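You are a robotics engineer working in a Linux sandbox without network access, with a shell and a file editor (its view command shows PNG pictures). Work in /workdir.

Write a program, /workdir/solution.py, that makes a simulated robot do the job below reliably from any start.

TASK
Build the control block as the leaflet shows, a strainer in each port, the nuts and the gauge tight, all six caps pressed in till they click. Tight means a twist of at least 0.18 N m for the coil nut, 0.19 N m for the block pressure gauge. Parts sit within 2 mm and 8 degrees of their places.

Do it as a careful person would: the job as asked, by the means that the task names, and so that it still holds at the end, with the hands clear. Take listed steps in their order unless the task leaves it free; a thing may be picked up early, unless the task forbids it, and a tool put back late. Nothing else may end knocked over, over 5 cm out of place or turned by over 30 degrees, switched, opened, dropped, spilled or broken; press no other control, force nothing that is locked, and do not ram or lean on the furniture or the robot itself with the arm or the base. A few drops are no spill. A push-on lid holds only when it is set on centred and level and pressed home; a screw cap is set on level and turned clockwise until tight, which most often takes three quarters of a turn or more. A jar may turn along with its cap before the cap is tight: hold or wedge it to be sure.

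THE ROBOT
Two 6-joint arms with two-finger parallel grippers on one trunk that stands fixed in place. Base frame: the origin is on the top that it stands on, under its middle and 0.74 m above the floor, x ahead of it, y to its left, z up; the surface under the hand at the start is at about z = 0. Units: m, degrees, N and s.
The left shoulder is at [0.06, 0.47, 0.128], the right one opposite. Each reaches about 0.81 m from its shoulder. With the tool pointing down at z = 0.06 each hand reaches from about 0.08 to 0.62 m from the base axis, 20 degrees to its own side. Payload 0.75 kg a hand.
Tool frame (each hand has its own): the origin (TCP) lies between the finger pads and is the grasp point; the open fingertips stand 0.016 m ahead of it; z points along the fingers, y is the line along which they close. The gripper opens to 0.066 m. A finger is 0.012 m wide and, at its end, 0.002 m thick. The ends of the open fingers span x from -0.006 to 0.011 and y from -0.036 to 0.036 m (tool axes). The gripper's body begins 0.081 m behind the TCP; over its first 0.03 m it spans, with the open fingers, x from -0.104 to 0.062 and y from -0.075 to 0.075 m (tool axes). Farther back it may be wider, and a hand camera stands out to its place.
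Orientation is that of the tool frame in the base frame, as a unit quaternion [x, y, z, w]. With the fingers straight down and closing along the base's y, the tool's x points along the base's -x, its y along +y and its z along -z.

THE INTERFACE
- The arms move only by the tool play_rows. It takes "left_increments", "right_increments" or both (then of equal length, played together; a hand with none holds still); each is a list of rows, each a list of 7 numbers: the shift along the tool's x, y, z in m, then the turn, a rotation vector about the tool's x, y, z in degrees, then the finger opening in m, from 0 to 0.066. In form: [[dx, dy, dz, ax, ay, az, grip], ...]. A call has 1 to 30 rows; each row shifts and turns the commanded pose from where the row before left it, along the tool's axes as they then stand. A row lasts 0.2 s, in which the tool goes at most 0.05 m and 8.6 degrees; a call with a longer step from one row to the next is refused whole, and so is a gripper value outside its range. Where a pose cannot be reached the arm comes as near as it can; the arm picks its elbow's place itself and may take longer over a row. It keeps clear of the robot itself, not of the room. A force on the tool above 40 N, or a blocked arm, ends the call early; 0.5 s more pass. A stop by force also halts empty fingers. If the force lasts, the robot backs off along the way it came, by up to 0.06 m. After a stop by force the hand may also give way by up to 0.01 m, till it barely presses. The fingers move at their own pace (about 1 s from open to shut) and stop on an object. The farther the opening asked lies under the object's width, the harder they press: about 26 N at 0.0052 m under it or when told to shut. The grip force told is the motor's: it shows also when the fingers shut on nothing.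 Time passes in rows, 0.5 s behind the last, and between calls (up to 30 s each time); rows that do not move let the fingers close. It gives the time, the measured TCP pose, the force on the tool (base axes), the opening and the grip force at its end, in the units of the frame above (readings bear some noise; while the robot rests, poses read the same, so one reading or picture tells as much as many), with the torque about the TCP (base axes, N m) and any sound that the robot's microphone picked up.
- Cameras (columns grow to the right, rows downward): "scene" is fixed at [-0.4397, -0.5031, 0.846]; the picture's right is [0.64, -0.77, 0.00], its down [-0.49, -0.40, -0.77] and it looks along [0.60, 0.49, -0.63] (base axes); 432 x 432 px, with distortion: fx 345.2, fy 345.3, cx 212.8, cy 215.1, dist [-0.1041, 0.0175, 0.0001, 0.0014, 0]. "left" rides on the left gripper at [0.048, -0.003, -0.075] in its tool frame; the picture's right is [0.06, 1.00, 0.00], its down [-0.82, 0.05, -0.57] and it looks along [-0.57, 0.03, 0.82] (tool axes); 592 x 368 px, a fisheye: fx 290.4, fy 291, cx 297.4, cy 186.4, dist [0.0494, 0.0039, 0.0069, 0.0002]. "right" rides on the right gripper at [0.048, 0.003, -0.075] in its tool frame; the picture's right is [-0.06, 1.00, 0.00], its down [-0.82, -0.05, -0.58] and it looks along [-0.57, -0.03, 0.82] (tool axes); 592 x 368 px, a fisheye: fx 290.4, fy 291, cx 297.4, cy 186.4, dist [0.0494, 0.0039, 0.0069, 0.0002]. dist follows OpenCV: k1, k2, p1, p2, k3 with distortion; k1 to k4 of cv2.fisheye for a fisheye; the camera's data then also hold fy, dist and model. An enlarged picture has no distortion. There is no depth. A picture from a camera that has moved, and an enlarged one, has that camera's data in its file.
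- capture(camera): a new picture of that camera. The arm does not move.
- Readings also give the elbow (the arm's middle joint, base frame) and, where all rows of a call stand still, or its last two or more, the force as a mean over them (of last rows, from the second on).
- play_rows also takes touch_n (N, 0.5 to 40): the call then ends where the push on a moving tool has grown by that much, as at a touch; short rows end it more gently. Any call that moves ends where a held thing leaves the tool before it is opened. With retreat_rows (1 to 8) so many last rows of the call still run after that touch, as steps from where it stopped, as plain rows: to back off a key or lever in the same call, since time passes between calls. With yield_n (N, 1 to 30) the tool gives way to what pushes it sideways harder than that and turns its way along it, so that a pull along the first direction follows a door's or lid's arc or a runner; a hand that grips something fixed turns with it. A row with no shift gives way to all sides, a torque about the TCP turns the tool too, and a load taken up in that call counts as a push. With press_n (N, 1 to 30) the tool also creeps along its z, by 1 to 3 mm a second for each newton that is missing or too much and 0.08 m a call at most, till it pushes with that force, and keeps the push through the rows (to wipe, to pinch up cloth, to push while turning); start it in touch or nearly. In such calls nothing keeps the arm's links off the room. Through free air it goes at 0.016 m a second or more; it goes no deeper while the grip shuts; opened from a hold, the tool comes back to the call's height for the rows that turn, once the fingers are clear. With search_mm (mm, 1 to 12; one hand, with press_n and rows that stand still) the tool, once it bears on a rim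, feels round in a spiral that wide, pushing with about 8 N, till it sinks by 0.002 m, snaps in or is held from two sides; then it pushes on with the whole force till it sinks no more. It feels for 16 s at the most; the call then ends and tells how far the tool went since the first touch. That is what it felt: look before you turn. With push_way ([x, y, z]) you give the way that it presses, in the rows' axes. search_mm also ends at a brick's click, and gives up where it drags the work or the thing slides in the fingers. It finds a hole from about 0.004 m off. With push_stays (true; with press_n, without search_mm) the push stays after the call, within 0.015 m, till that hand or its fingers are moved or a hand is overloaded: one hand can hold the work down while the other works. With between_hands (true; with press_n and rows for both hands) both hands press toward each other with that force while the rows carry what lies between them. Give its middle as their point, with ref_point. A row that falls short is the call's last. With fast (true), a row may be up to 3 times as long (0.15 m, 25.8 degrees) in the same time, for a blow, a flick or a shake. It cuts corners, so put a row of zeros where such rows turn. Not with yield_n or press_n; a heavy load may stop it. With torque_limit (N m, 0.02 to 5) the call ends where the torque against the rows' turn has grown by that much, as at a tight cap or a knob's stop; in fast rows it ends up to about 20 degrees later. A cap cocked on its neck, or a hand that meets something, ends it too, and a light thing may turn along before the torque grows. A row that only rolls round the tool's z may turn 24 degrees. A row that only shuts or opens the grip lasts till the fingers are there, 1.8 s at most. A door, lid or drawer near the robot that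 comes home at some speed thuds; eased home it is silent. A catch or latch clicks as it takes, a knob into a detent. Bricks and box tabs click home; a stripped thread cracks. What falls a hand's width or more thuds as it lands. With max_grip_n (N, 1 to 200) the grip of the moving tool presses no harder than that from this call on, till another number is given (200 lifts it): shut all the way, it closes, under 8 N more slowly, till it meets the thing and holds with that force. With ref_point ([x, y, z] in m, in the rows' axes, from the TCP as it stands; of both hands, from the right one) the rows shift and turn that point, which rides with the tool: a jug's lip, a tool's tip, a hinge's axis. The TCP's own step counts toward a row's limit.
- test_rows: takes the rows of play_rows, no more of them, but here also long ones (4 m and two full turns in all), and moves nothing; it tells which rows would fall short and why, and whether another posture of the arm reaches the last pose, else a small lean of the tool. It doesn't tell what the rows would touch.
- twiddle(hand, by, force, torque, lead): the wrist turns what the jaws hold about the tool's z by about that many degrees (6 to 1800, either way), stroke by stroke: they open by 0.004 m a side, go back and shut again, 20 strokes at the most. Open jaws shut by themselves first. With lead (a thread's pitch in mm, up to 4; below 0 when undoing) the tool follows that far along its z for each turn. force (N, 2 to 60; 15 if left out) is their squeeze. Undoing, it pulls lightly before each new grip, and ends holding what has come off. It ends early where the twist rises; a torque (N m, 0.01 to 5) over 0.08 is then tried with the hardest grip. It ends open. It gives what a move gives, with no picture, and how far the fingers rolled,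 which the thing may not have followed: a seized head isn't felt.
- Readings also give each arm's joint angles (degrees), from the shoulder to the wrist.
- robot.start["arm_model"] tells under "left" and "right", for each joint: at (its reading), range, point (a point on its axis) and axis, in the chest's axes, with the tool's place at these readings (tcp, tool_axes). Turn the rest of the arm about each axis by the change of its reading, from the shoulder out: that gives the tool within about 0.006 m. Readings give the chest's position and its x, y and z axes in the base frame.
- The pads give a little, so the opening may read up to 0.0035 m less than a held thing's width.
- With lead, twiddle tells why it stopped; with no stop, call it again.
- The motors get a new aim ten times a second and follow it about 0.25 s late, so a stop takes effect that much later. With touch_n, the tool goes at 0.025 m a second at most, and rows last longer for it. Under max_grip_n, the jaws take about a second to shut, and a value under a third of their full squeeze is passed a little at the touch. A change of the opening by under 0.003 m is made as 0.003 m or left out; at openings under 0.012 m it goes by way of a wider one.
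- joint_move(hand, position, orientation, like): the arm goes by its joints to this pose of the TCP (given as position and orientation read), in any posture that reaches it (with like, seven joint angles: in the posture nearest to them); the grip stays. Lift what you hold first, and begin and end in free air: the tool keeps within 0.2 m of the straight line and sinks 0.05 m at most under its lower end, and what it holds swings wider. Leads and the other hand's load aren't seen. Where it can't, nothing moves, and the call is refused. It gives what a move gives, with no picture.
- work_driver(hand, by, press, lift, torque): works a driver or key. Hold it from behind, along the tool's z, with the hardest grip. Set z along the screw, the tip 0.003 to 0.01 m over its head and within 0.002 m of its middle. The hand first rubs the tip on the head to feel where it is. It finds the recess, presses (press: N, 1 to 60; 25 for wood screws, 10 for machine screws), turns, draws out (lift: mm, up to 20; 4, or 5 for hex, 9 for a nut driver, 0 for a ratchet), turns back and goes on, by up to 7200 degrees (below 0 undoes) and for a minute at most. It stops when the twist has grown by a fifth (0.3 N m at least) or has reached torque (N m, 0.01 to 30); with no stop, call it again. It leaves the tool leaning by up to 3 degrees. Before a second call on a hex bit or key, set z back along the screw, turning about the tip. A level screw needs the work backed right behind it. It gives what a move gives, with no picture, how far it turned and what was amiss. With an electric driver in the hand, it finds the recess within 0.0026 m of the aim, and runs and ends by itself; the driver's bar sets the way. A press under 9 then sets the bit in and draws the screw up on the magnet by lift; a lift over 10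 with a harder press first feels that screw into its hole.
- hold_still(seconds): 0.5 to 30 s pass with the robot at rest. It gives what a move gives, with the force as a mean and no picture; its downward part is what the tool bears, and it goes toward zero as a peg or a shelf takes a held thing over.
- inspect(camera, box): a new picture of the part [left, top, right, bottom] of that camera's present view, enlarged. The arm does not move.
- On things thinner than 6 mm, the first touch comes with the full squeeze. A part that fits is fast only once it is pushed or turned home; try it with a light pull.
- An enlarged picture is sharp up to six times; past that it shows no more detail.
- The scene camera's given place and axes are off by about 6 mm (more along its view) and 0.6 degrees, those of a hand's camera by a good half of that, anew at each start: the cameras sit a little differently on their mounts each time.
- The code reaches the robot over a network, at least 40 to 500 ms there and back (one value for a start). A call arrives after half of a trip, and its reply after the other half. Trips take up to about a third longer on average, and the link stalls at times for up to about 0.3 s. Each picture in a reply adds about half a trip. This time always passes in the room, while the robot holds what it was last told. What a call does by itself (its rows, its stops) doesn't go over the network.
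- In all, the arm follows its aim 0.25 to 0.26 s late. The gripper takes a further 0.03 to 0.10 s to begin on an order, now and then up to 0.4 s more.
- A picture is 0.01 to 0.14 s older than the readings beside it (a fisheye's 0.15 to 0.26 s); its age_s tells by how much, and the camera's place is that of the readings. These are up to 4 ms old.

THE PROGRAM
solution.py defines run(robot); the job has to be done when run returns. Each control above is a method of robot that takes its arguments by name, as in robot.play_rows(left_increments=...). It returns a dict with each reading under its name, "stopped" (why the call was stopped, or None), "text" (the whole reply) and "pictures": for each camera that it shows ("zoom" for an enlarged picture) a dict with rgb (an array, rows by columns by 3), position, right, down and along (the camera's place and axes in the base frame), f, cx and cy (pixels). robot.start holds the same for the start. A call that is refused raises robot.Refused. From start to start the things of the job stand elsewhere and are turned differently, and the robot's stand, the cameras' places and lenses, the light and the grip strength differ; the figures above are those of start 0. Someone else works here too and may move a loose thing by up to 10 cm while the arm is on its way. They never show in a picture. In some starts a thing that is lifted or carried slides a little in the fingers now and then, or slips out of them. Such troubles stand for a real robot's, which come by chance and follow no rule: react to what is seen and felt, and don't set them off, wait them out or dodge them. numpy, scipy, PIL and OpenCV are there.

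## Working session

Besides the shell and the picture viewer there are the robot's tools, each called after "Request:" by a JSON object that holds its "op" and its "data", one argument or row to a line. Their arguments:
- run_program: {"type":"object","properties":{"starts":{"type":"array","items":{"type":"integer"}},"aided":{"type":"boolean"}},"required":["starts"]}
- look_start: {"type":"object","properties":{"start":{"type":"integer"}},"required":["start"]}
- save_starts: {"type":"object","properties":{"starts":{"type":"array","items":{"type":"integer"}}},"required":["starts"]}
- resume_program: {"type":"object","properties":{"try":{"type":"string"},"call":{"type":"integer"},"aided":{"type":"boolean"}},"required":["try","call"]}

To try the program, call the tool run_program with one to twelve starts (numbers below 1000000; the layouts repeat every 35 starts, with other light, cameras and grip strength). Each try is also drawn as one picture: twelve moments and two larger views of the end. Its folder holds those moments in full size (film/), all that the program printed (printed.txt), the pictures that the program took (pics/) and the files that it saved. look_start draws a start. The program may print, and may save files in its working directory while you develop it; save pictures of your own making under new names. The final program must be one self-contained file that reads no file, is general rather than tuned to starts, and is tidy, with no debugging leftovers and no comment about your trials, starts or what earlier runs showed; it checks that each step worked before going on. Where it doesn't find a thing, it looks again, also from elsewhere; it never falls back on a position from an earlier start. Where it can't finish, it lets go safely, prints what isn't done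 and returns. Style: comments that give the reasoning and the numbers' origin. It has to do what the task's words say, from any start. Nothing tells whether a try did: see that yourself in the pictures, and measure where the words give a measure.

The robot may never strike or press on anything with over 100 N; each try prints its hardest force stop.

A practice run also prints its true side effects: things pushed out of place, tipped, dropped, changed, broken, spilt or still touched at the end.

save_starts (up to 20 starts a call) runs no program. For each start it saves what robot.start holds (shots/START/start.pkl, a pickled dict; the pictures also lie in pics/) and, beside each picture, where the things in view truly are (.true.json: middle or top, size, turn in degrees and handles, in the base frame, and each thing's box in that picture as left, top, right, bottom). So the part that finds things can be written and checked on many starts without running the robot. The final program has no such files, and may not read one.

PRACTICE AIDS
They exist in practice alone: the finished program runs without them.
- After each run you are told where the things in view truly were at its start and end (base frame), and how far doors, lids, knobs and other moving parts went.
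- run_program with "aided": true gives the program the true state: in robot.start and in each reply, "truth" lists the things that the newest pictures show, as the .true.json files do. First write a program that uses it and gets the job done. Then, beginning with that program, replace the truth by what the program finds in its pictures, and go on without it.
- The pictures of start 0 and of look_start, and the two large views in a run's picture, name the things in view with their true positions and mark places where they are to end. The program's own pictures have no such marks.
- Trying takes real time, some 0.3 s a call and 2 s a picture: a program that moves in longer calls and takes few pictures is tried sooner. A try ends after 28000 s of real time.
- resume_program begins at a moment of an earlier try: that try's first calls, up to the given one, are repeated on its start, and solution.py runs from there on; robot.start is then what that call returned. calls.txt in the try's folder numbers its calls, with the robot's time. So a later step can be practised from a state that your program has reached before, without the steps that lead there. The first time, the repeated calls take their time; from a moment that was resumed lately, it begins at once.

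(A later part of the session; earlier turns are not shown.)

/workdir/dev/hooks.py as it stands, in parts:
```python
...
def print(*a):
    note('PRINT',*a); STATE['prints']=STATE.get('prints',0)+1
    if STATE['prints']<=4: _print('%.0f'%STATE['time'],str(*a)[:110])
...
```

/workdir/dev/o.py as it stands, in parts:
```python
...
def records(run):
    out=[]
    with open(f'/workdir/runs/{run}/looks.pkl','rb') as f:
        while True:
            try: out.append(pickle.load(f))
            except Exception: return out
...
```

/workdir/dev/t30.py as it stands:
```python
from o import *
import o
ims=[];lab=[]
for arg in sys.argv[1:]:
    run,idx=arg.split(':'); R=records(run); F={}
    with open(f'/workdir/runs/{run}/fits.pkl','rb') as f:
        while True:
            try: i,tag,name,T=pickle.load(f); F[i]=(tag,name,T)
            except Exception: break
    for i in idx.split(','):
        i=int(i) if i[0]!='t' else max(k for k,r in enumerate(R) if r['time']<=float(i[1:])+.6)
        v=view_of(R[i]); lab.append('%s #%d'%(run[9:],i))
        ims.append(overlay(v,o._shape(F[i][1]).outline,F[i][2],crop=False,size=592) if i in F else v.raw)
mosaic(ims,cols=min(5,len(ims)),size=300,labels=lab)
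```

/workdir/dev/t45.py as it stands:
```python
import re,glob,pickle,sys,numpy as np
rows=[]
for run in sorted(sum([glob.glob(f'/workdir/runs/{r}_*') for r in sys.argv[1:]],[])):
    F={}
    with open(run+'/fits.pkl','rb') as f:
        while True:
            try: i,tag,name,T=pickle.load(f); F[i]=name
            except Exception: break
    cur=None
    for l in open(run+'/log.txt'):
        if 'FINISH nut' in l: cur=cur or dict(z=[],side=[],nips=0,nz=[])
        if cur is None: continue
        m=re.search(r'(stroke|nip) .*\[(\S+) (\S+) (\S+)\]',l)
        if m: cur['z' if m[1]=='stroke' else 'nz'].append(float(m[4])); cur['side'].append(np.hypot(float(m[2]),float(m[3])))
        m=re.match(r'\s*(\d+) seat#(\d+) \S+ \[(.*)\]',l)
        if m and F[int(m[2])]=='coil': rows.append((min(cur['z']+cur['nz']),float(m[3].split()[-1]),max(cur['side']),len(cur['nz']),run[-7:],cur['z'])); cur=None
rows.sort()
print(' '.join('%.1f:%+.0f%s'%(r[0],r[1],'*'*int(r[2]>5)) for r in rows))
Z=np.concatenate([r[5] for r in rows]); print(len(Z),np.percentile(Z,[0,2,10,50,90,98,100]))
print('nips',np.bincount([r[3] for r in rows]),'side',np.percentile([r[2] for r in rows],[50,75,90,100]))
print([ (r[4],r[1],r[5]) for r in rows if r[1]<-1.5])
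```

Request:
{"op": "run_program", "data": {
  "starts": [45,46,47,48,50,51,52,53,71,74,79,84],
  "aided": true
}}

```text
start 45: the program ran to its end; ended at 1837 s after 1006 calls; force stops 0; side effects: none; picture: runs/029_start45/film.png
truly, at the start (base frame, m): coil spacer middle [0.084, 0.25, 0.005], turned -91.0 degrees; valve coil middle [0.351, 0.229, 0.022], turned 166.0 degrees; port strainer middle [0.261, -0.388, 0.011], turned -123.0 degrees; coil spacer middle [0.143, 0.021, 0.005], turned 158.0 degrees; valve coil middle [0.44, 0.395, 0.022], turned -85.0 degrees; port strainer middle [-0.002, -0.352, 0.011], turned 57.0 degrees; coil spacer middle [0.401, 0.12, 0.005], turned -120.0 degrees; valve coil middle [0.225, 0.054, 0.022], turned 153.0 degrees; port strainer middle [0.106, -0.35, 0.011], turned 62.0 degrees; coil nut middle [0.38, 0.309, 0.007], turned 42.0 degrees; terminal cap middle [0.541, -0.332, 0.01], turned -169.0 degrees; block port cap middle [0.358, -0.203, 0.012], turned -99.0 degrees; coil nut middle [0.402, 0.051, 0.007], turned 2.0 degrees; terminal cap middle [0.24, -0.058, 0.01], turned -30.0 degrees; block port cap middle [0.241, -0.112, 0.012], turned 53.0 degrees; coil nut middle [0.154, 0.333, 0.007], turned -29.0 degrees
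truly, at the end (base frame, m): coil spacer middle [0.345, 0.065, 0.07], turned -92.0 degrees; valve coil middle [0.334, 0.065, 0.096], turned -90.0 degrees; coil spacer middle [0.345, -0.065, 0.07], turned -80.0 degrees; valve coil middle [0.333, 0.0, 0.096], turned -90.0 degrees; coil spacer middle [0.345, 0.0, 0.07], turned 50.0 degrees; valve coil middle [0.333, -0.065, 0.096], turned -90.0 degrees; coil nut middle [0.345, 0.065, 0.125], turned 93.0 degrees; terminal cap middle [0.313, -0.065, 0.106], turned -9.0 degrees; block port cap middle [0.284, -0.098, 0.061], turned -79.0 degrees; coil nut middle [0.345, -0.065, 0.125], turned 100.0 degrees; terminal cap middle [0.314, 0.065, 0.106], turned -170.0 degrees; block port cap middle [0.284, 0.032, 0.061], turned 66.0 degrees; coil nut middle [0.345, 0.0, 0.125], turned 22.0 degrees; terminal cap middle [0.313, 0.0, 0.106], turned 7.0 degrees; block port cap middle [0.284, -0.033, 0.061], turned -6.0 degrees; block pressure gauge middle [0.345, -0.132, 0.069], turned -142.0 degrees
189 strainer: the strainer is not as it was seen before
254 strainer: dropped on purpose
913 coil: dropped on purpose
done [3, 3, 1, 3, 3, 3, 3] setbacks 3 sim 1837 real 1920 cpu 76

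start 46: the program ran to its end; ended at 2254 s after 1183 calls; force stops 0; side effects: none; picture: runs/029_start46/film.png
truly, at the start (base frame, m): coil spacer middle [0.219, -0.013, 0.005], turned -171.0 degrees; valve coil middle [0.408, 0.09, 0.022], turned 175.0 degrees; port strainer middle [0.406, -0.073, 0.011], turned 119.0 degrees; coil spacer middle [0.39, 0.384, 0.005], turned -126.0 degrees; valve coil middle [0.355, 0.268, 0.022], turned -86.0 degrees; port strainer middle [0.121, -0.329, 0.011], turned -141.0 degrees; coil spacer middle [0.369, 0.455, 0.005], turned 76.0 degrees; valve coil middle [0.22, 0.292, 0.022], turned 147.0 degrees; port strainer middle [0.173, 0.075, 0.011], turned -34.0 degrees; coil nut middle [0.287, 0.256, 0.007], turned -61.0 degrees; terminal cap middle [0.438, -0.236, 0.01], turned 118.0 degrees; block port cap middle [0.104, 0.054, 0.012], turned -142.0 degrees; coil nut middle [0.242, 0.13, 0.007], turned 33.0 degrees; terminal cap middle [0.23, -0.226, 0.01], turned -106.0 degrees; block port cap middle [0.212, -0.112, 0.012], turned 175.0 degrees; coil nut middle [0.27, 0.398, 0.007], turned -87.0 degrees
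truly, at the end (base frame, m): coil spacer middle [0.346, 0.1, 0.07], turned -151.0 degrees; valve coil middle [0.333, 0.165, 0.096], turned -91.0 degrees; port strainer middle [0.284, 0.002, 0.036], turned 103.0 degrees; coil spacer middle [0.346, 0.035, 0.07], turned 114.0 degrees; valve coil middle [0.334, 0.1, 0.096], turned -90.0 degrees; port strainer middle [0.284, 0.067, 0.036], turned 37.0 degrees; coil spacer middle [0.345, 0.165, 0.07], turned -67.0 degrees; valve coil middle [0.334, 0.035, 0.096], turned -90.0 degrees; port strainer middle [0.284, 0.132, 0.036], turned 101.0 degrees; coil nut middle [0.345, 0.035, 0.125], turned 27.0 degrees; terminal cap middle [0.313, 0.166, 0.106], turned -130.0 degrees; block port cap middle [0.284, 0.132, 0.061], turned 108.0 degrees; coil nut middle [0.345, 0.165, 0.125], turned 78.0 degrees; terminal cap middle [0.314, 0.1, 0.106], turned 15.0 degrees; block port cap middle [0.284, 0.067, 0.061], turned -25.0 degrees; coil nut middle [0.345, 0.1, 0.125], turned 1.0 degrees
813 coil: dropped on purpose
877 coil: dropped on purpose
1011 coil: dropped on purpose
1022 coil: the coil is not as it was seen before
done [3, 3, 1, 3, 3, 3, 3] setbacks 5 sim 2254 real 2307 cpu 103

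start 47: the program ran to its end; ended at 1580 s after 930 calls; force stops 0; side effects: none; picture: runs/029_start47/film.png
truly, at the start (base frame, m): coil spacer middle [0.26, 0.384, 0.005], turned 38.0 degrees; valve coil middle [0.073, 0.164, 0.022], turned 84.0 degrees; port strainer middle [0.223, -0.071, 0.011], turned 75.0 degrees; coil spacer middle [0.145, 0.296, 0.005], turned 64.0 degrees; valve coil middle [0.114, 0.053, 0.022], turned -64.0 degrees; port strainer middle [0.199, 0.1, 0.011], turned -66.0 degrees; coil spacer middle [0.238, 0.284, 0.005], turned -92.0 degrees; valve coil middle [0.355, 0.464, 0.022], turned 48.0 degrees; port strainer middle [0.532, -0.298, 0.011], turned -96.0 degrees; coil nut middle [0.321, 0.25, 0.007], turned -143.0 degrees; terminal cap middle [0.184, -0.206, 0.01], turned -180.0 degrees; block port cap middle [0.443, 0.101, 0.012], turned -27.0 degrees; coil nut middle [0.336, 0.303, 0.007], turned 15.0 degrees; terminal cap middle [0.234, -0.218, 0.01], turned 105.0 degrees; block port cap middle [0.139, -0.228, 0.012], turned -109.0 degrees; coil nut middle [0.173, 0.217, 0.007], turned 3.0 degrees
truly, at the end (base frame, m): coil spacer middle [0.345, 0.035, 0.07], turned -94.0 degrees; valve coil middle [0.333, 0.035, 0.096], turned -90.0 degrees; port strainer middle [0.284, 0.132, 0.036], turned -78.0 degrees; coil spacer middle [0.345, 0.165, 0.07], turned 155.0 degrees; valve coil middle [0.333, 0.1, 0.096], turned -90.0 degrees; port strainer middle [0.284, 0.068, 0.036], turned -80.0 degrees; coil spacer middle [0.345, 0.1, 0.07], turned 179.0 degrees; valve coil middle [0.334, 0.165, 0.096], turned -90.0 degrees; coil nut middle [0.345, 0.1, 0.125], turned 124.0 degrees; terminal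 cap middle [0.313, 0.035, 0.106], turned 12.0 degrees; block port cap middle [0.284, 0.067, 0.061], turned 44.0 degrees; coil nut middle [0.345, 0.165, 0.125], turned -94.0 degrees; terminal cap middle [0.313, 0.1, 0.106], turned -173.0 degrees; block port cap middle [0.284, 0.002, 0.061], turned -58.0 degrees; coil nut middle [0.345, 0.035, 0.125], turned 110.0 degrees; terminal cap middle [0.314, 0.165, 0.106], turned 169.0 degrees
699 coil: the coil is not as it was seen before
done [3, 3, 1, 3, 3, 3, 3] setbacks 1 sim 1580 real 1603 cpu 58

start 48: the program ran to its end; ended at 2185 s after 1217 calls; force stops 0; side effects: none; picture: runs/029_start48/film.png
truly, at the start (base frame, m): coil spacer middle [0.139, 0.102, 0.005], turned -82.0 degrees; valve coil middle [0.147, 0.255, 0.022], turned -74.0 degrees; port strainer middle [0.122, -0.126, 0.011], turned -20.0 degrees; coil spacer middle [0.051, 0.323, 0.005], turned -61.0 degrees; valve coil middle [0.306, 0.296, 0.022], turned 117.0 degrees; port strainer middle [0.4, 0.098, 0.011], turned -122.0 degrees; coil spacer middle [0.452, 0.441, 0.005], turned 164.0 degrees; valve coil middle [0.137, 0.332, 0.022], turned 165.0 degrees; port strainer middle [0.228, -0.398, 0.011], turned -51.0 degrees; coil nut middle [0.273, 0.43, 0.007], turned 5.0 degrees; terminal cap middle [0.195, -0.146, 0.009], turned -172.0 degrees; block port cap middle [0.191, -0.069, 0.012], turned 97.0 degrees; coil nut middle [0.374, 0.205, 0.007], turned -99.0 degrees; terminal cap middle [0.177, -0.02, 0.01], turned 20.0 degrees; block port cap middle [0.384, 0.006, 0.012], turned -167.0 degrees; coil nut middle [0.016, 0.144, 0.007], turned 169.0 degrees
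truly, at the end (base frame, m): coil spacer middle [0.295, 0.05, 0.07], turned -22.0 degrees; valve coil middle [0.284, 0.05, 0.096], turned -90.0 degrees; port strainer middle [0.234, 0.018, 0.036], turned -79.0 degrees; coil spacer middle [0.295, -0.015, 0.07], turned -161.0 degrees; valve coil middle [0.284, 0.115, 0.096], turned -90.0 degrees; port strainer middle [0.234, 0.083, 0.036], turned 142.0 degrees; valve coil middle [0.284, -0.015, 0.096], turned -90.0 degrees; port strainer middle [0.234, -0.048, 0.036], turned 34.0 degrees; coil nut middle [0.295, 0.05, 0.125], turned 68.0 degrees; terminal cap middle [0.264, 0.05, 0.106], turned 97.0 degrees; block port cap middle [0.234, 0.017, 0.061], turned -153.0 degrees; coil nut middle [0.295, -0.015, 0.125], turned -114.0 degrees; terminal cap middle [0.264, -0.015, 0.106], turned -172.0 degrees; block port cap middle [0.234, 0.082, 0.061], turned -166.0 degrees; coil nut middle [0.295, 0.115, 0.125], turned 54.0 degrees; terminal cap middle [0.264, 0.115, 0.106], turned 154.0 degrees
332 port cap: dropped on purpose
463 port cap: the fingers did not shut on the port cap as they should
483 port cap: the fingers did not shut on the port cap as they should
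503 port cap: the hand does not get to its place
done [3, 3, 1, 3, 3, 3, 3] setbacks 8 sim 2185 real 2226 cpu 102

start 50: the program ran to its end; ended at 1761 s after 1048 calls; force stops 0; side effects: none; picture: runs/029_start50/film.png
truly, at the start (base frame, m): coil spacer middle [0.084, 0.236, 0.005], turned 27.0 degrees; valve coil middle [0.303, 0.389, 0.022], turned 34.0 degrees; port strainer middle [0.139, -0.319, 0.011], turned 179.0 degrees; coil spacer middle [0.424, 0.14, 0.005], turned 2.0 degrees; valve coil middle [0.46, 0.386, 0.022], turned 136.0 degrees; port strainer middle [0.242, 0.003, 0.011], turned -88.0 degrees; coil spacer middle [0.484, 0.514, 0.005], turned -158.0 degrees; valve coil middle [0.218, 0.544, 0.022], turned -73.0 degrees; port strainer middle [0.195, -0.245, 0.011], turned 0.0 degrees; coil nut middle [0.423, 0.302, 0.007], turned -49.0 degrees; terminal cap middle [0.197, 0.058, 0.01], turned -76.0 degrees; block port cap middle [0.404, -0.074, 0.012], turned 154.0 degrees; coil nut middle [0.32, 0.318, 0.007], turned -20.0 degrees; terminal cap middle [0.075, 0.016, 0.01], turned 161.0 degrees; block port cap middle [0.448, -0.187, 0.012], turned -36.0 degrees; coil nut middle [0.259, 0.459, 0.007], turned 178.0 degrees
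truly, at the end (base frame, m): coil spacer middle [0.345, 0.165, 0.07], turned -43.0 degrees; valve coil middle [0.334, 0.035, 0.096], turned -90.0 degrees; port strainer middle [0.284, 0.068, 0.036], turned 28.0 degrees; coil spacer middle [0.345, 0.035, 0.07], turned 131.0 degrees; valve coil middle [0.334, 0.1, 0.096], turned -90.0 degrees; port strainer middle [0.284, 0.133, 0.036], turned -12.0 degrees; coil spacer middle [0.345, 0.1, 0.07], turned -178.0 degrees; valve coil middle [0.333, 0.166, 0.096], turned -90.0 degrees; port strainer middle [0.284, 0.002, 0.036], turned -56.0 degrees; coil nut middle [0.345, 0.035, 0.125], turned 141.0 degrees; terminal cap middle [0.314, 0.035, 0.106], turned -23.0 degrees; block port cap middle [0.284, 0.067, 0.061], turned 84.0 degrees; coil nut middle [0.345, 0.165, 0.125], turned -31.0 degrees; terminal cap middle [0.314, 0.1, 0.106], turned -4.0 degrees; block port cap middle [0.284, 0.002, 0.061], turned 83.0 degrees; coil nut middle [0.345, 0.1, 0.125], turned 159.0 degrees
1478 terminal cap: dropped on purpose
done [3, 3, 1, 3, 3, 3, 3] setbacks 1 sim 1761 real 1860 cpu 72

start 51: the program ran to its end; ended at 2266 s after 1323 calls; force stops 0; side effects: none; picture: runs/029_start51/film.png
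truly, at the start (base frame, m): coil spacer middle [0.217, -0.057, 0.005], turned -59.0 degrees; valve coil middle [0.171, 0.115, 0.022], turned -126.0 degrees; port strainer middle [0.412, -0.075, 0.011], turned -117.0 degrees; coil spacer middle [0.301, 0.199, 0.005], turned 34.0 degrees; valve coil middle [0.207, 0.279, 0.022], turned -48.0 degrees; port strainer middle [0.294, -0.199, 0.011], turned -122.0 degrees; coil spacer middle [0.495, 0.279, 0.005], turned 161.0 degrees; valve coil middle [0.383, 0.205, 0.022], turned 85.0 degrees; port strainer middle [0.159, -0.323, 0.011], turned 70.0 degrees; coil nut middle [0.422, 0.033, 0.007], turned -136.0 degrees; terminal cap middle [0.276, -0.423, 0.01], turned 8.0 degrees; block port cap middle [0.283, -0.377, 0.012], turned -17.0 degrees; coil nut middle [0.175, 0.187, 0.007], turned 11.0 degrees; terminal cap middle [0.227, -0.477, 0.01], turned -17.0 degrees; block port cap middle [0.561, -0.362, 0.012], turned 75.0 degrees; coil nut middle [0.289, 0.37, 0.007], turned -154.0 degrees
truly, at the end (base frame, m): coil spacer middle [0.345, -0.065, 0.07], turned 141.0 degrees; valve coil middle [0.334, 0.065, 0.096], turned -90.0 degrees; port strainer middle [0.284, -0.032, 0.036], turned 178.0 degrees; coil spacer middle [0.345, 0.065, 0.07], turned -105.0 degrees; valve coil middle [0.334, -0.065, 0.096], turned -90.0 degrees; port strainer middle [0.284, 0.032, 0.036], turned -170.0 degrees; valve coil middle [0.334, 0.0, 0.096], turned -91.0 degrees; coil nut middle [0.345, -0.065, 0.125], turned -13.0 degrees; terminal cap middle [0.314, 0.0, 0.106], turned 14.0 degrees; block port cap middle [0.284, -0.033, 0.061], turned -67.0 degrees; coil nut middle [0.345, 0.065, 0.125], turned -169.0 degrees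; terminal cap middle [0.314, -0.065, 0.106], turned 169.0 degrees; block port cap middle [0.284, 0.032, 0.061], turned 165.0 degrees; coil nut middle [0.345, 0.0, 0.125], turned -69.0 degrees; terminal cap middle [0.314, 0.065, 0.106], turned -58.0 degrees; block port cap middle [0.284, -0.098, 0.061], turned 162.0 degrees
398 port cap: dropped on purpose
463 gauge: dropped on purpose
524 gauge: the gauge is not as it was seen before
560 gauge: the gauge has slid in the fingers
done [3, 3, 1, 3, 3, 3, 3] setbacks 16 sim 2266 real 2359 cpu 132

start 52: the program ran to its end; ended at 2246 s after 1257 calls; force stops 0; side effects: none; picture: runs/029_start52/film.png
truly, at the start (base frame, m): coil spacer middle [0.213, 0.261, 0.005], turned 68.0 degrees; valve coil middle [0.333, 0.378, 0.022], turned -41.0 degrees; port strainer middle [0.237, 0.151, 0.011], turned 85.0 degrees; coil spacer middle [0.313, 0.536, 0.005], turned 106.0 degrees; valve coil middle [0.417, 0.281, 0.022], turned -110.0 degrees; port strainer middle [0.212, -0.243, 0.011], turned -20.0 degrees; coil spacer middle [0.511, 0.459, 0.005], turned -65.0 degrees; valve coil middle [0.267, 0.458, 0.022], turned 87.0 degrees; port strainer middle [0.235, 0.081, 0.011], turned -53.0 degrees; coil nut middle [0.097, 0.049, 0.007], turned -125.0 degrees; terminal cap middle [0.1, -0.005, 0.01], turned 5.0 degrees; block port cap middle [0.436, 0.107, 0.012], turned -180.0 degrees; coil nut middle [0.145, 0.248, 0.007], turned -149.0 degrees; terminal cap middle [0.259, -0.125, 0.01], turned 57.0 degrees; block port cap middle [0.167, -0.034, 0.012], turned 27.0 degrees; coil nut middle [0.284, 0.309, 0.007], turned -103.0 degrees
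truly, at the end (base frame, m): coil spacer middle [0.345, 0.165, 0.07], turned 119.0 degrees; valve coil middle [0.334, 0.1, 0.096], turned -91.0 degrees; port strainer middle [0.284, 0.133, 0.036], turned 53.0 degrees; coil spacer middle [0.345, 0.1, 0.07], turned 106.0 degrees; valve coil middle [0.334, 0.035, 0.096], turned -92.0 degrees; port strainer middle [0.284, 0.002, 0.036], turned 12.0 degrees; coil spacer middle [0.345, 0.035, 0.07], turned 174.0 degrees; valve coil middle [0.334, 0.165, 0.096], turned -91.0 degrees; port strainer middle [0.284, 0.068, 0.036], turned -9.0 degrees; coil nut middle [0.345, 0.035, 0.125], turned 86.0 degrees; terminal cap middle [0.314, 0.036, 0.106], turned -11.0 degrees; block port cap middle [0.284, 0.132, 0.061], turned 28.0 degrees; coil nut middle [0.345, 0.1, 0.125], turned 81.0 degrees; terminal cap middle [0.314, 0.1, 0.106], turned 31.0 degrees; block port cap middle [0.284, 0.067, 0.061], turned 98.0 degrees; coil nut middle [0.345, 0.165, 0.125], turned -52.0 degrees
380 port cap: dropped on purpose
878 coil: dropped on purpose
918 coil: dropped on purpose
1149 coil: dropped on purpose
done [3, 3, 1, 3, 3, 3, 3] setbacks 4 sim 2246 real 2313 cpu 106

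start 53: the program ran to its end; ended at 1929 s after 1153 calls; force stops 0; side effects: none; picture: runs/029_start53/film.png
truly, at the start (base frame, m): coil spacer middle [0.266, 0.245, 0.005], turned -66.0 degrees; valve coil middle [0.188, 0.098, 0.022], turned -38.0 degrees; port strainer middle [0.44, 0.045, 0.011], turned 64.0 degrees; coil spacer middle [0.455, 0.45, 0.005], turned -117.0 degrees; valve coil middle [0.246, 0.359, 0.022], turned -18.0 degrees; port strainer middle [0.427, 0.087, 0.011], turned -23.0 degrees; coil spacer middle [0.443, 0.209, 0.005], turned -158.0 degrees; valve coil middle [0.361, 0.487, 0.022], turned -102.0 degrees; port strainer middle [0.03, -0.123, 0.011], turned 149.0 degrees; coil nut middle [0.359, 0.222, 0.007], turned 106.0 degrees; terminal cap middle [0.406, -0.105, 0.01], turned 167.0 degrees; block port cap middle [0.234, -0.331, 0.012], turned -113.0 degrees; coil nut middle [0.39, 0.312, 0.007], turned 0.0 degrees; terminal cap middle [0.433, -0.219, 0.01], turned 140.0 degrees; block port cap middle [0.137, -0.013, 0.012], turned -83.0 degrees; coil nut middle [0.314, 0.363, 0.007], turned 172.0 degrees
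truly, at the end (base frame, m): coil spacer middle [0.345, 0.115, 0.07], turned -36.0 degrees; valve coil middle [0.334, 0.05, 0.096], turned -90.0 degrees; port strainer middle [0.284, 0.017, 0.036], turned -174.0 degrees; coil spacer middle [0.345, 0.05, 0.07], turned -78.0 degrees; valve coil middle [0.334, 0.115, 0.096], turned -90.0 degrees; port strainer middle [0.284, 0.083, 0.036], turned -77.0 degrees; coil spacer middle [0.345, -0.015, 0.07], turned -108.0 degrees; valve coil middle [0.334, -0.015, 0.096], turned -90.0 degrees; port strainer middle [0.284, -0.048, 0.036], turned -55.0 degrees; coil nut middle [0.345, 0.115, 0.125], turned -174.0 degrees; terminal cap middle [0.314, -0.014, 0.106], turned -63.0 degrees; block port cap middle [0.284, -0.047, 0.061], turned -103.0 degrees; coil nut middle [0.345, -0.015, 0.125], turned -85.0 degrees; terminal cap middle [0.314, 0.115, 0.106], turned -31.0 degrees; block port cap middle [0.284, 0.082, 0.061], turned 7.0 degrees; coil nut middle [0.345, 0.05, 0.125], turned 60.0 degrees
244 strainer: dropped on purpose
306 strainer: dropped on purpose
726 spacer: dropped on purpose
894 coil: dropped on purpose
done [3, 3, 1, 3, 3, 3, 3] setbacks 7 sim 1929 real 2042 cpu 94

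start 71: the program ran to its end; ended at 1587 s after 939 calls; force stops 0; side effects: none; picture: runs/029_start71/film.png
truly, at the start (base frame, m): coil spacer middle [0.264, 0.238, 0.005], turned 81.0 degrees; valve coil middle [0.496, 0.319, 0.022], turned 53.0 degrees; port strainer middle [0.487, -0.282, 0.011], turned -114.0 degrees; coil spacer middle [0.092, 0.166, 0.005], turned 141.0 degrees; valve coil middle [0.256, 0.169, 0.022], turned 103.0 degrees; port strainer middle [0.166, -0.048, 0.011], turned -133.0 degrees; coil spacer middle [0.264, 0.333, 0.005], turned -77.0 degrees; valve coil middle [0.046, 0.255, 0.022], turned -124.0 degrees; port strainer middle [0.407, -0.023, 0.011], turned -130.0 degrees; coil nut middle [0.416, 0.034, 0.007], turned -67.0 degrees; terminal cap middle [0.266, -0.293, 0.01], turned -68.0 degrees; block port cap middle [0.155, -0.106, 0.012], turned -6.0 degrees; coil nut middle [0.162, 0.138, 0.007], turned 146.0 degrees; terminal cap middle [0.225, -0.445, 0.01], turned 17.0 degrees; block port cap middle [0.406, -0.491, 0.012], turned 98.0 degrees; coil nut middle [0.427, 0.208, 0.007], turned 75.0 degrees
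truly, at the end (base frame, m): coil spacer middle [0.345, 0.065, 0.07], turned 130.0 degrees; valve coil middle [0.334, -0.065, 0.096], turned -90.0 degrees; port strainer middle [0.284, -0.098, 0.036], turned -79.0 degrees; coil spacer middle [0.346, -0.065, 0.07], turned 30.0 degrees; valve coil middle [0.334, 0.0, 0.096], turned -90.0 degrees; port strainer middle [0.284, 0.032, 0.036], turned -122.0 degrees; coil spacer middle [0.345, 0.0, 0.07], turned 3.0 degrees; valve coil middle [0.333, 0.065, 0.096], turned -90.0 degrees; port strainer middle [0.284, -0.033, 0.036], turned -29.0 degrees; coil nut middle [0.345, -0.065, 0.125], turned 42.0 degrees; terminal cap middle [0.314, -0.065, 0.106], turned 178.0 degrees; block port cap middle [0.284, -0.033, 0.061], turned 153.0 degrees; coil nut middle [0.345, 0.0, 0.125], turned -125.0 degrees; terminal cap middle [0.313, 0.065, 0.106], turned 169.0 degrees; block port cap middle [0.284, 0.032, 0.061], turned 17.0 degrees; coil nut middle [0.345, 0.065, 0.125], turned 81.0 degrees
263 strainer: the strainer is not as it was seen before
269 strainer: the strainer is not as it was seen before
1428 terminal cap: dropped on purpose
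done [3, 3, 1, 3, 3, 3, 3] setbacks 3 sim 1587 real 1678 cpu 67

start 74: the program ran to its end; ended at 1865 s after 1092 calls; force stops 0; side effects: none; picture: runs/029_start74/film.png
truly, at the start (base frame, m): coil spacer middle [0.223, 0.235, 0.005], turned 65.0 degrees; valve coil middle [0.152, 0.295, 0.022], turned 166.0 degrees; port strainer middle [0.107, -0.089, 0.011], turned -150.0 degrees; coil spacer middle [0.24, 0.136, 0.005], turned -127.0 degrees; valve coil middle [0.056, 0.207, 0.022], turned -23.0 degrees; port strainer middle [0.341, -0.197, 0.011], turned 102.0 degrees; coil spacer middle [0.316, 0.179, 0.005], turned -42.0 degrees; valve coil middle [0.438, 0.415, 0.022], turned 167.0 degrees; port strainer middle [0.113, -0.178, 0.011], turned -24.0 degrees; coil nut middle [0.184, 0.093, 0.007], turned 11.0 degrees; terminal cap middle [0.164, -0.328, 0.01], turned -128.0 degrees; block port cap middle [0.125, 0.009, 0.012], turned 48.0 degrees; coil nut middle [0.289, 0.245, 0.007], turned -163.0 degrees; terminal cap middle [0.21, -0.454, 0.01], turned -176.0 degrees; block port cap middle [0.194, -0.076, 0.012], turned 23.0 degrees; coil nut middle [0.413, 0.227, 0.007], turned -150.0 degrees
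truly, at the end (base frame, m): coil spacer middle [0.345, -0.065, 0.07], turned 4.0 degrees; valve coil middle [0.333, 0.0, 0.096], turned -90.0 degrees; port strainer middle [0.284, -0.098, 0.036], turned -80.0 degrees; coil spacer middle [0.345, 0.065, 0.07], turned -77.0 degrees; valve coil middle [0.333, -0.065, 0.096], turned -91.0 degrees; coil spacer middle [0.345, 0.0, 0.07], turned -112.0 degrees; valve coil middle [0.334, 0.065, 0.096], turned -90.0 degrees; port strainer middle [0.284, -0.033, 0.036], turned 56.0 degrees; coil nut middle [0.345, -0.065, 0.125], turned 141.0 degrees; terminal cap middle [0.313, 0.0, 0.106], turned -156.0 degrees; block port cap middle [0.284, -0.032, 0.061], turned -12.0 degrees; coil nut middle [0.345, 0.0, 0.125], turned -153.0 degrees; terminal cap middle [0.314, 0.065, 0.106], turned 61.0 degrees; block port cap middle [0.284, -0.098, 0.061], turned -127.0 degrees; coil nut middle [0.345, 0.065, 0.125], turned 77.0 degrees; terminal cap middle [0.313, -0.065, 0.106], turned -27.0 degrees
430 gauge: dropped on purpose
467 gauge: dropped on purpose
1573 terminal cap: dropped on purpose
1632 terminal cap: dropped on purpose
done [3, 3, 1, 3, 3, 3, 3] setbacks 4 sim 1865 real 1987 cpu 97

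start 79: the program ran to its end; ended at 1890 s after 1069 calls; force stops 0; side effects: none; picture: runs/029_start79/film.png
truly, at the start (base frame, m): coil spacer middle [0.241, 0.223, 0.005], turned 162.0 degrees; valve coil middle [0.468, 0.3, 0.022], turned 2.0 degrees; port strainer middle [0.439, -0.008, 0.011], turned 6.0 degrees; coil spacer middle [0.168, 0.079, 0.005], turned -96.0 degrees; valve coil middle [0.298, 0.343, 0.022], turned -180.0 degrees; port strainer middle [0.433, -0.102, 0.011], turned 123.0 degrees; coil spacer middle [0.029, 0.146, 0.005], turned 25.0 degrees; valve coil middle [0.352, 0.25, 0.022], turned 134.0 degrees; port strainer middle [0.255, -0.247, 0.011], turned 179.0 degrees; coil nut middle [0.249, 0.424, 0.007], turned 93.0 degrees; terminal cap middle [0.49, -0.347, 0.01], turned 99.0 degrees; block port cap middle [0.154, 0.008, 0.012], turned -145.0 degrees; coil nut middle [0.126, 0.284, 0.007], turned -174.0 degrees; terminal cap middle [0.128, -0.264, 0.01], turned 114.0 degrees; block port cap middle [0.219, -0.361, 0.012], turned -117.0 degrees; coil nut middle [0.084, 0.111, 0.007], turned -117.0 degrees
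truly, at the end (base frame, m): coil spacer middle [0.345, 0.065, 0.07], turned 172.0 degrees; valve coil middle [0.334, 0.065, 0.096], turned -90.0 degrees; port strainer middle [0.284, -0.032, 0.036], turned 104.0 degrees; coil spacer middle [0.345, -0.066, 0.07], turned -146.0 degrees; valve coil middle [0.333, 0.001, 0.096], turned -91.0 degrees; port strainer middle [0.284, -0.097, 0.036], turned 32.0 degrees; valve coil middle [0.334, -0.065, 0.096], turned -90.0 degrees; port strainer middle [0.284, 0.033, 0.036], turned -154.0 degrees; coil nut middle [0.345, 0.0, 0.125], turned 40.0 degrees; terminal cap middle [0.313, 0.001, 0.106], turned -33.0 degrees; block port cap middle [0.284, 0.032, 0.061], turned 14.0 degrees; coil nut middle [0.345, 0.065, 0.125], turned 136.0 degrees; terminal cap middle [0.314, -0.065, 0.106], turned 108.0 degrees; block port cap middle [0.284, -0.033, 0.061], turned -77.0 degrees; coil nut middle [0.345, -0.065, 0.125], turned 102.0 degrees; terminal cap middle [0.313, 0.065, 0.106], turned -19.0 degrees
920 nut: dropped on purpose
1606 terminal cap: dropped on purpose
1674 terminal cap: dropped on purpose
done [3, 3, 1, 3, 3, 3, 3] setbacks 3 sim 1890 real 1989 cpu 82

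start 84: the program ran to its end; ended at 584 s after 333 calls; force stops 0; side effects: none; picture: runs/029_start84/film.png
truly, at the start (base frame, m): coil spacer middle [0.12, 0.011, 0.005], turned 141.0 degrees; valve coil middle [0.512, 0.344, 0.022], turned -110.0 degrees; port strainer middle [0.034, -0.097, 0.011], turned 156.0 degrees; coil spacer middle [0.169, 0.219, 0.005], turned 74.0 degrees; valve coil middle [0.341, 0.242, 0.022], turned 82.0 degrees; port strainer middle [0.213, -0.105, 0.011], turned 103.0 degrees; coil spacer middle [0.38, 0.44, 0.005], turned 153.0 degrees; valve coil middle [0.363, 0.342, 0.022], turned -142.0 degrees; port strainer middle [0.209, -0.071, 0.011], turned 9.0 degrees; coil nut middle [0.243, 0.206, 0.007], turned 132.0 degrees; terminal cap middle [0.427, 0.138, 0.01], turned 73.0 degrees; block port cap middle [0.17, 0.1, 0.012], turned 20.0 degrees; coil nut middle [0.285, 0.328, 0.007], turned 67.0 degrees; terminal cap middle [0.268, -0.231, 0.01], turned 35.0 degrees; block port cap middle [0.102, -0.206, 0.012], turned 16.0 degrees; coil nut middle [0.042, 0.213, 0.007], turned -123.0 degrees
truly, at the end (base frame, m): coil spacer middle [0.12, 0.011, 0.005], turned 141.0 degrees; valve coil middle [0.512, 0.344, 0.022], turned -110.0 degrees; coil spacer middle [0.169, 0.219, 0.005], turned 74.0 degrees; valve coil middle [0.341, 0.242, 0.022], turned 82.0 degrees; port strainer middle [0.284, -0.047, 0.036], turned 164.0 degrees; coil spacer middle [0.38, 0.44, 0.005], turned 153.0 degrees; valve coil middle [0.363, 0.342, 0.022], turned -142.0 degrees; port strainer middle [0.284, 0.082, 0.036], turned 9.0 degrees; coil nut middle [0.243, 0.206, 0.007], turned 132.0 degrees; terminal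 cap middle [0.427, 0.138, 0.01], turned 73.0 degrees; block port cap middle [0.284, 0.082, 0.061], turned 61.0 degrees; coil nut middle [0.285, 0.328, 0.007], turned 67.0 degrees; terminal cap middle [0.268, -0.231, 0.01], turned 35.0 degrees; block port cap middle [0.284, -0.048, 0.061], turned 98.0 degrees; coil nut middle [0.042, 0.213, 0.007], turned -123.0 degrees; terminal cap middle [0.131, -0.044, 0.01], turned -25.0 degrees
437 gauge: dropped on purpose
460 gauge: dropped on purpose
471 gauge: the gauge is not as it was seen before
480 gauge: the gauge is not as it was seen before
done [3, 3, 0, 0, 0, 0, 0] setbacks 20 sim 584 real 672 cpu 66
```

```bash
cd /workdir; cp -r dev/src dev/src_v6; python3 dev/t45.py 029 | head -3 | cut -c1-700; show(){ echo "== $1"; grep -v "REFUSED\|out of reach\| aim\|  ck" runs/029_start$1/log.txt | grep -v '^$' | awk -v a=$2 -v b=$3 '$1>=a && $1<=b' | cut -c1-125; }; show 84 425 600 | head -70
```

```text
-7.1:-0* -5.6:-0 -5.2:+0 -5.0:+0 -4.9:-1 -4.9:-0 -4.5:-0 -4.4:-0 -4.3:-0 -4.3:-0 -4.2:-0 -4.1:-0 -4.0:-0 -4.0:-0* -3.9:-0 -3.8:-0 -3.7:-1 -3.7:-1 -3.7:-0 -3.5:-0 -3.5:-0 -3.5:-0 -3.5:-0 -3.4:-0* -3.3:-0 -2.8:-1 -2.6:-1 -2.3:-0 -1.9:-2 -1.9:+0 -1.7:-0 -1.1:-1 -0.1:+0
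234 [-7.1   -5.068 -4.    -2.35   0.17   1.568  6.8  ]
nips [ 0 31  1  1] side [ 1.6643317   3.08058436  4.83969964 19.17315832]
== 84
 425 confirm#65 222/0.94 [-0.2 -0.0 0.3 -0.0 0.0 0.0] new
 431 grasp [-0.5 0.8 -0.7] 1 [-0.1 -0.4 -0.9] 1 w47.2/48.6
 433 exam#66 203/0.86 [-0.7 0.4 -0.9 0.6 -0.2 0.0] n0
 433 TO seat [349.8 -77.4] lean1
 437 DROP gauge [506.9 -268.1 123.0]
 437 PRINT gauge: dropped on purpose
 443 PICK gauge 0 right [507.2 -267.6 25.3] rest0 lean0 w49 e0
 447 confirm#68 221/0.94 [-1.5 0.2 -0.7 -0.0 0.0 0.0] new
 453 grasp [-0.4 0.8 -0.3] 1 [0.3 -0.1 0.2] 1 w47.9/48.6
 456 exam#69 208/0.88 [-0.2 0.5 -0.1 0.4 0.1 -0.0] n0
 456 TO seat [349.8 -77.4] lean0
 460 DROP gauge [474.8 -205.8 115.2]
 460 PRINT gauge: dropped on purpose
 465 PICK gauge 0 right [412.3 -214.1 25.2] rest0 lean0 w49 e0
 471 confirm#71 12/0.10 [-1.8 -0.4 0.4 0.0 -0.0 -0.0] 
 471 PRINT gauge: the gauge is not as it was seen before
 474 PICK gauge 0 right [411.6 -203.1 25.2] rest3 lean45 w49 e23
 480 confirm#73 23/0.23 [6.2 -1.5 1.7 0.0 0.0 -0.0] 
 480 PRINT gauge: the gauge is not as it was seen before
 484 PICK gauge 0 right [406.4 -197.7 18.7] rest1 lean38 w49 e5
 489 confirm#75 54/0.36 [-1.2 -1.1 -4.2 -0.0 -0.0 0.0] 
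 489 PRINT gauge: the gauge is not as it was seen before
 493 PICK gauge 0 right [413.4 -197.8 18.7] rest1 lean38 w49 e5
 498 confirm#77 32/0.19 [-1.1 0.7 -3.5 0.0 -0.0 -4.8] 
 498 PRINT gauge: the gauge is not as it was seen before
 502 PICK gauge 0 right [405.4 -198.4 18.7] rest1 lean29 w49 e5
 507 confirm#79 38/0.26 [0.8 -2.0 -0.0 0.0 0.0 -1.0] 
 507 PRINT gauge: the gauge is not as it was seen before
 510 PICK gauge 0 right [413.7 -214.9 25.2] rest0 lean0 w49 e0
 513 confirm#81 27/0.18 [-5.3 1.5 -4.8 -0.0 -0.0 0.0] 
 513 PRINT gauge: the gauge is not as it was seen before
 516 PICK gauge 0 right [405.4 -198.6 18.7] rest1 lean29 w49 e6
 524 confirm#83 30/0.19 [0.8 0.3 0.8 -0.0 -0.0 1.3] 
 524 PRINT gauge: the gauge is not as it was seen before
 528 PICK gauge 0 right [414.7 -206.5 25.2] rest3 lean40 w49 e24
 533 confirm#85 48/0.30 [-0.2 1.2 5.9 0.0 0.0 -0.0] 
 533 PRINT gauge: the gauge is not as it was seen before
 536 PICK gauge 0 right [409.7 -208.8 25.2] rest0 lean0 w49 e0
 542 confirm#87 57/0.36 [3.8 -3.7 -3.6 -0.0 0.0 0.0] 
 542 PRINT gauge: the gauge is not as it was seen before
 546 PICK gauge 0 right [416.3 -199.1 18.7] rest1 lean38 w49 e5
 551 confirm#89 29/0.22 [-2.9 1.4 -3.0 -0.0 0.0 -0.3] 
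 551 PRINT gauge: the gauge is not as it was seen before
 555 PICK gauge 0 right [405.9 -200.0 18.7] rest1 lean47 w49 e6
 564 confirm#91 50/0.33 [0.3 2.0 -4.0 -0.0 -0.0 -0.8] 
 564 PRINT gauge: the gauge is not as it was seen before
 568 PICK gauge 0 right [416.8 -205.6 25.2] rest3 lean20 w49 e27
 572 confirm#93 46/0.24 [-3.1 0.6 3.0 -0.0 -0.0 -0.0] 
 572 PRINT gauge: the gauge is not as it was seen before
 575 PICK gauge 0 right [409.8 -209.4 25.2] rest0 lean0 w49 e0
 580 confirm#95 15/0.10 [-1.4 5.6 -0.7 -0.0 0.0 0.0] 
 580 PRINT gauge: the gauge is not as it was seen before
 584 PRINT not done: 1 of 1 gauge(s)
 584 PRINT not done: 3 of 3 spacer(s)
 584 PRINT not done: 3 of 3 coil(s)
 584 PRINT not done: 3 of 3 nut(s)
 584 PRINT not done: 3 of 3 terminal cap(s)
```

```bash
cd /workdir/dev; python3 t30.py 029_start84:70,71,75,76 029_start51:t524 ; python3 - <<'E'
from o import *
for r in records('029_start84')[70:76]:
    print([ (t['name'],t['centre'],t['tilt']) for t in r['truth'] or [] if 'gauge' in t['name']])
E
cd ..; show(){ echo "== $1"; grep -v "REFUSED\|out of reach\| aim\|  ck" runs/029_start$1/log.txt | grep -v '^$' | awk -v a=$2 -v b=$3 '$1>=a && $1<=b' | cut -c1-110; }; show 51 460 900 | grep "PRINT\|PICK\|DROP\|perched" | head -34; show 48 330 560 | grep "PRINT\|PICK\|DROP\|perched\|grasp" | head -24
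```

```text
[]
[]
[]
[]
[]
[]
 463 DROP gauge [387.7 -182.3 135.5]
 463 PRINT gauge: dropped on purpose
 476 PICK gauge 0 right [461.6 -182.7 25.2] rest3 lean40 w49 e19
 514 PICK gauge 0 right [189.8 -239.5 25.2] rest3 lean45 w49 e17
 524 PRINT gauge: the gauge is not as it was seen before
 528 PICK gauge 0 right [190.0 -238.7 25.3] rest3 lean45 w49 e18
 560 PRINT gauge: the gauge has slid in the fingers
 576 PICK gauge 0 right [165.5 -233.9 25.3] rest3 lean45 w49 e18
 610 PRINT gauge: the gauge has slid in the fingers
 631 PICK gauge 0 right [170.0 -160.1 24.3] rest2 lean20 w49 e9
 671 PICK gauge 0 right [110.9 -200.0 18.7] rest1 lean36 w49 e3
 861 PICK spacer 2 right [215.4 -53.4 4.5] rest0 lean0 w28 e2
 332 DROP port cap [170.0 -11.4 109.6]
 332 PRINT port cap: dropped on purpose
 350 PICK port cap 0 left [381.5 6.9 12.0] rest0 lean0 w20 e2
 369 grasp [-0.0 -0.4 0.4] 1 [0.1 -0.3 -0.2] 1 w18.5/20.0
 390 PICK port cap 1 right [189.5 -71.4 12.0] rest0 lean20 w20 e6
 415 grasp [0.7 -0.4 0.3] 2 [0.8 -0.0 -0.3] 3 w18.5/20.0
 442 PICK port cap 2 right [49.6 155.3 12.0] rest3 lean40 w14 e18
 463 grasp [-0.3 0.4 1.4] 2 [0.2 1.0 3.1] 4 w24.5/14.0
 463 PRINT port cap: the fingers did not shut on the port cap as they should
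 467 PICK port cap 2 right [49.8 155.5 12.0] rest3 lean40 w14 e19
 483 grasp [0.5 -0.3 0.7] 1 [0.3 1.4 1.3] 4 w24.5/14.0
 483 PRINT port cap: the fingers did not shut on the port cap as they should
 487 PICK port cap 2 right [47.7 155.4 12.0] rest3 lean50 w14 e20
 503 PRINT port cap: the hand does not get to its place
 505 PICK port cap 2 right [46.1 155.8 12.0] rest3 lean40 w14 e20
 524 grasp [-0.1 -0.1 1.6] 1 [0.1 0.1 -0.7] 2 w12.5/14.0
 544 PICK port cap 2 left [89.9 160.3 12.3] rest2 lean34 w20 e12
```

View /workdir/tmp/a.png

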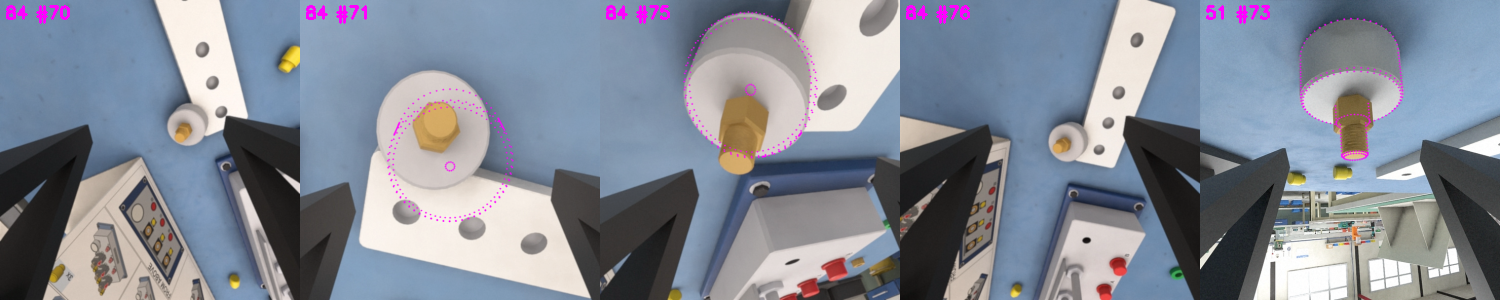

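```bash
cd /workdir; ls; ls dev dev/src; wc -l dev/src/*; ls runs | tail -15
```

```text
dev
pics
runs
shots
solution.py
start0
tmp
dev:
__pycache__
ba0.py
ba1.py
build.py
e1.py
e2.py
ed.py
fitter.py
geo.py
h.py
hooks.py
k1.py
k2.py
kin.py
lib.py
lib_v1.py
lib_v4.py
lint.py
o.py
src
src_v1
src_v2
src_v3
src_v4
src_v5
src_v6
t1.py
t10.py
t11.py
t12.py
t13.py
t14.py
t15.py
t16.py
t17.py
t18.py
t19.py
t2.py
t20.py
t21.py
t22.py
t3.py
t30.py
t31.py
t32.py
t33.py
t34.py
t35.py
t36.py
t37.py
t38.py
t39.py
t4.py
t40.py
t41.py
t42.py
t43.py
t44.py
t45.py
t5.py
t6.py
t7.py
t8.py
t9.py
vis0.py
x.py
x_drop.py

dev/src:
10_geom.py
20_vision.py
25_parts.py
30_arm.py
40_room.py
50_detect.py
60_bench.py
70_plan.py
80_skills.py
90_run.py
   148 dev/src/10_geom.py
   310 dev/src/20_vision.py
   154 dev/src/25_parts.py
   225 dev/src/30_arm.py
   154 dev/src/40_room.py
   251 dev/src/50_detect.py
   335 dev/src/60_bench.py
   173 dev/src/70_plan.py
   277 dev/src/80_skills.py
   178 dev/src/90_run.py
  2205 total
028_start44
028_start49
028_start54
029_start45
029_start46
029_start47
029_start48
029_start50
029_start51
029_start52
029_start53
029_start71
029_start74
029_start79
029_start84
```

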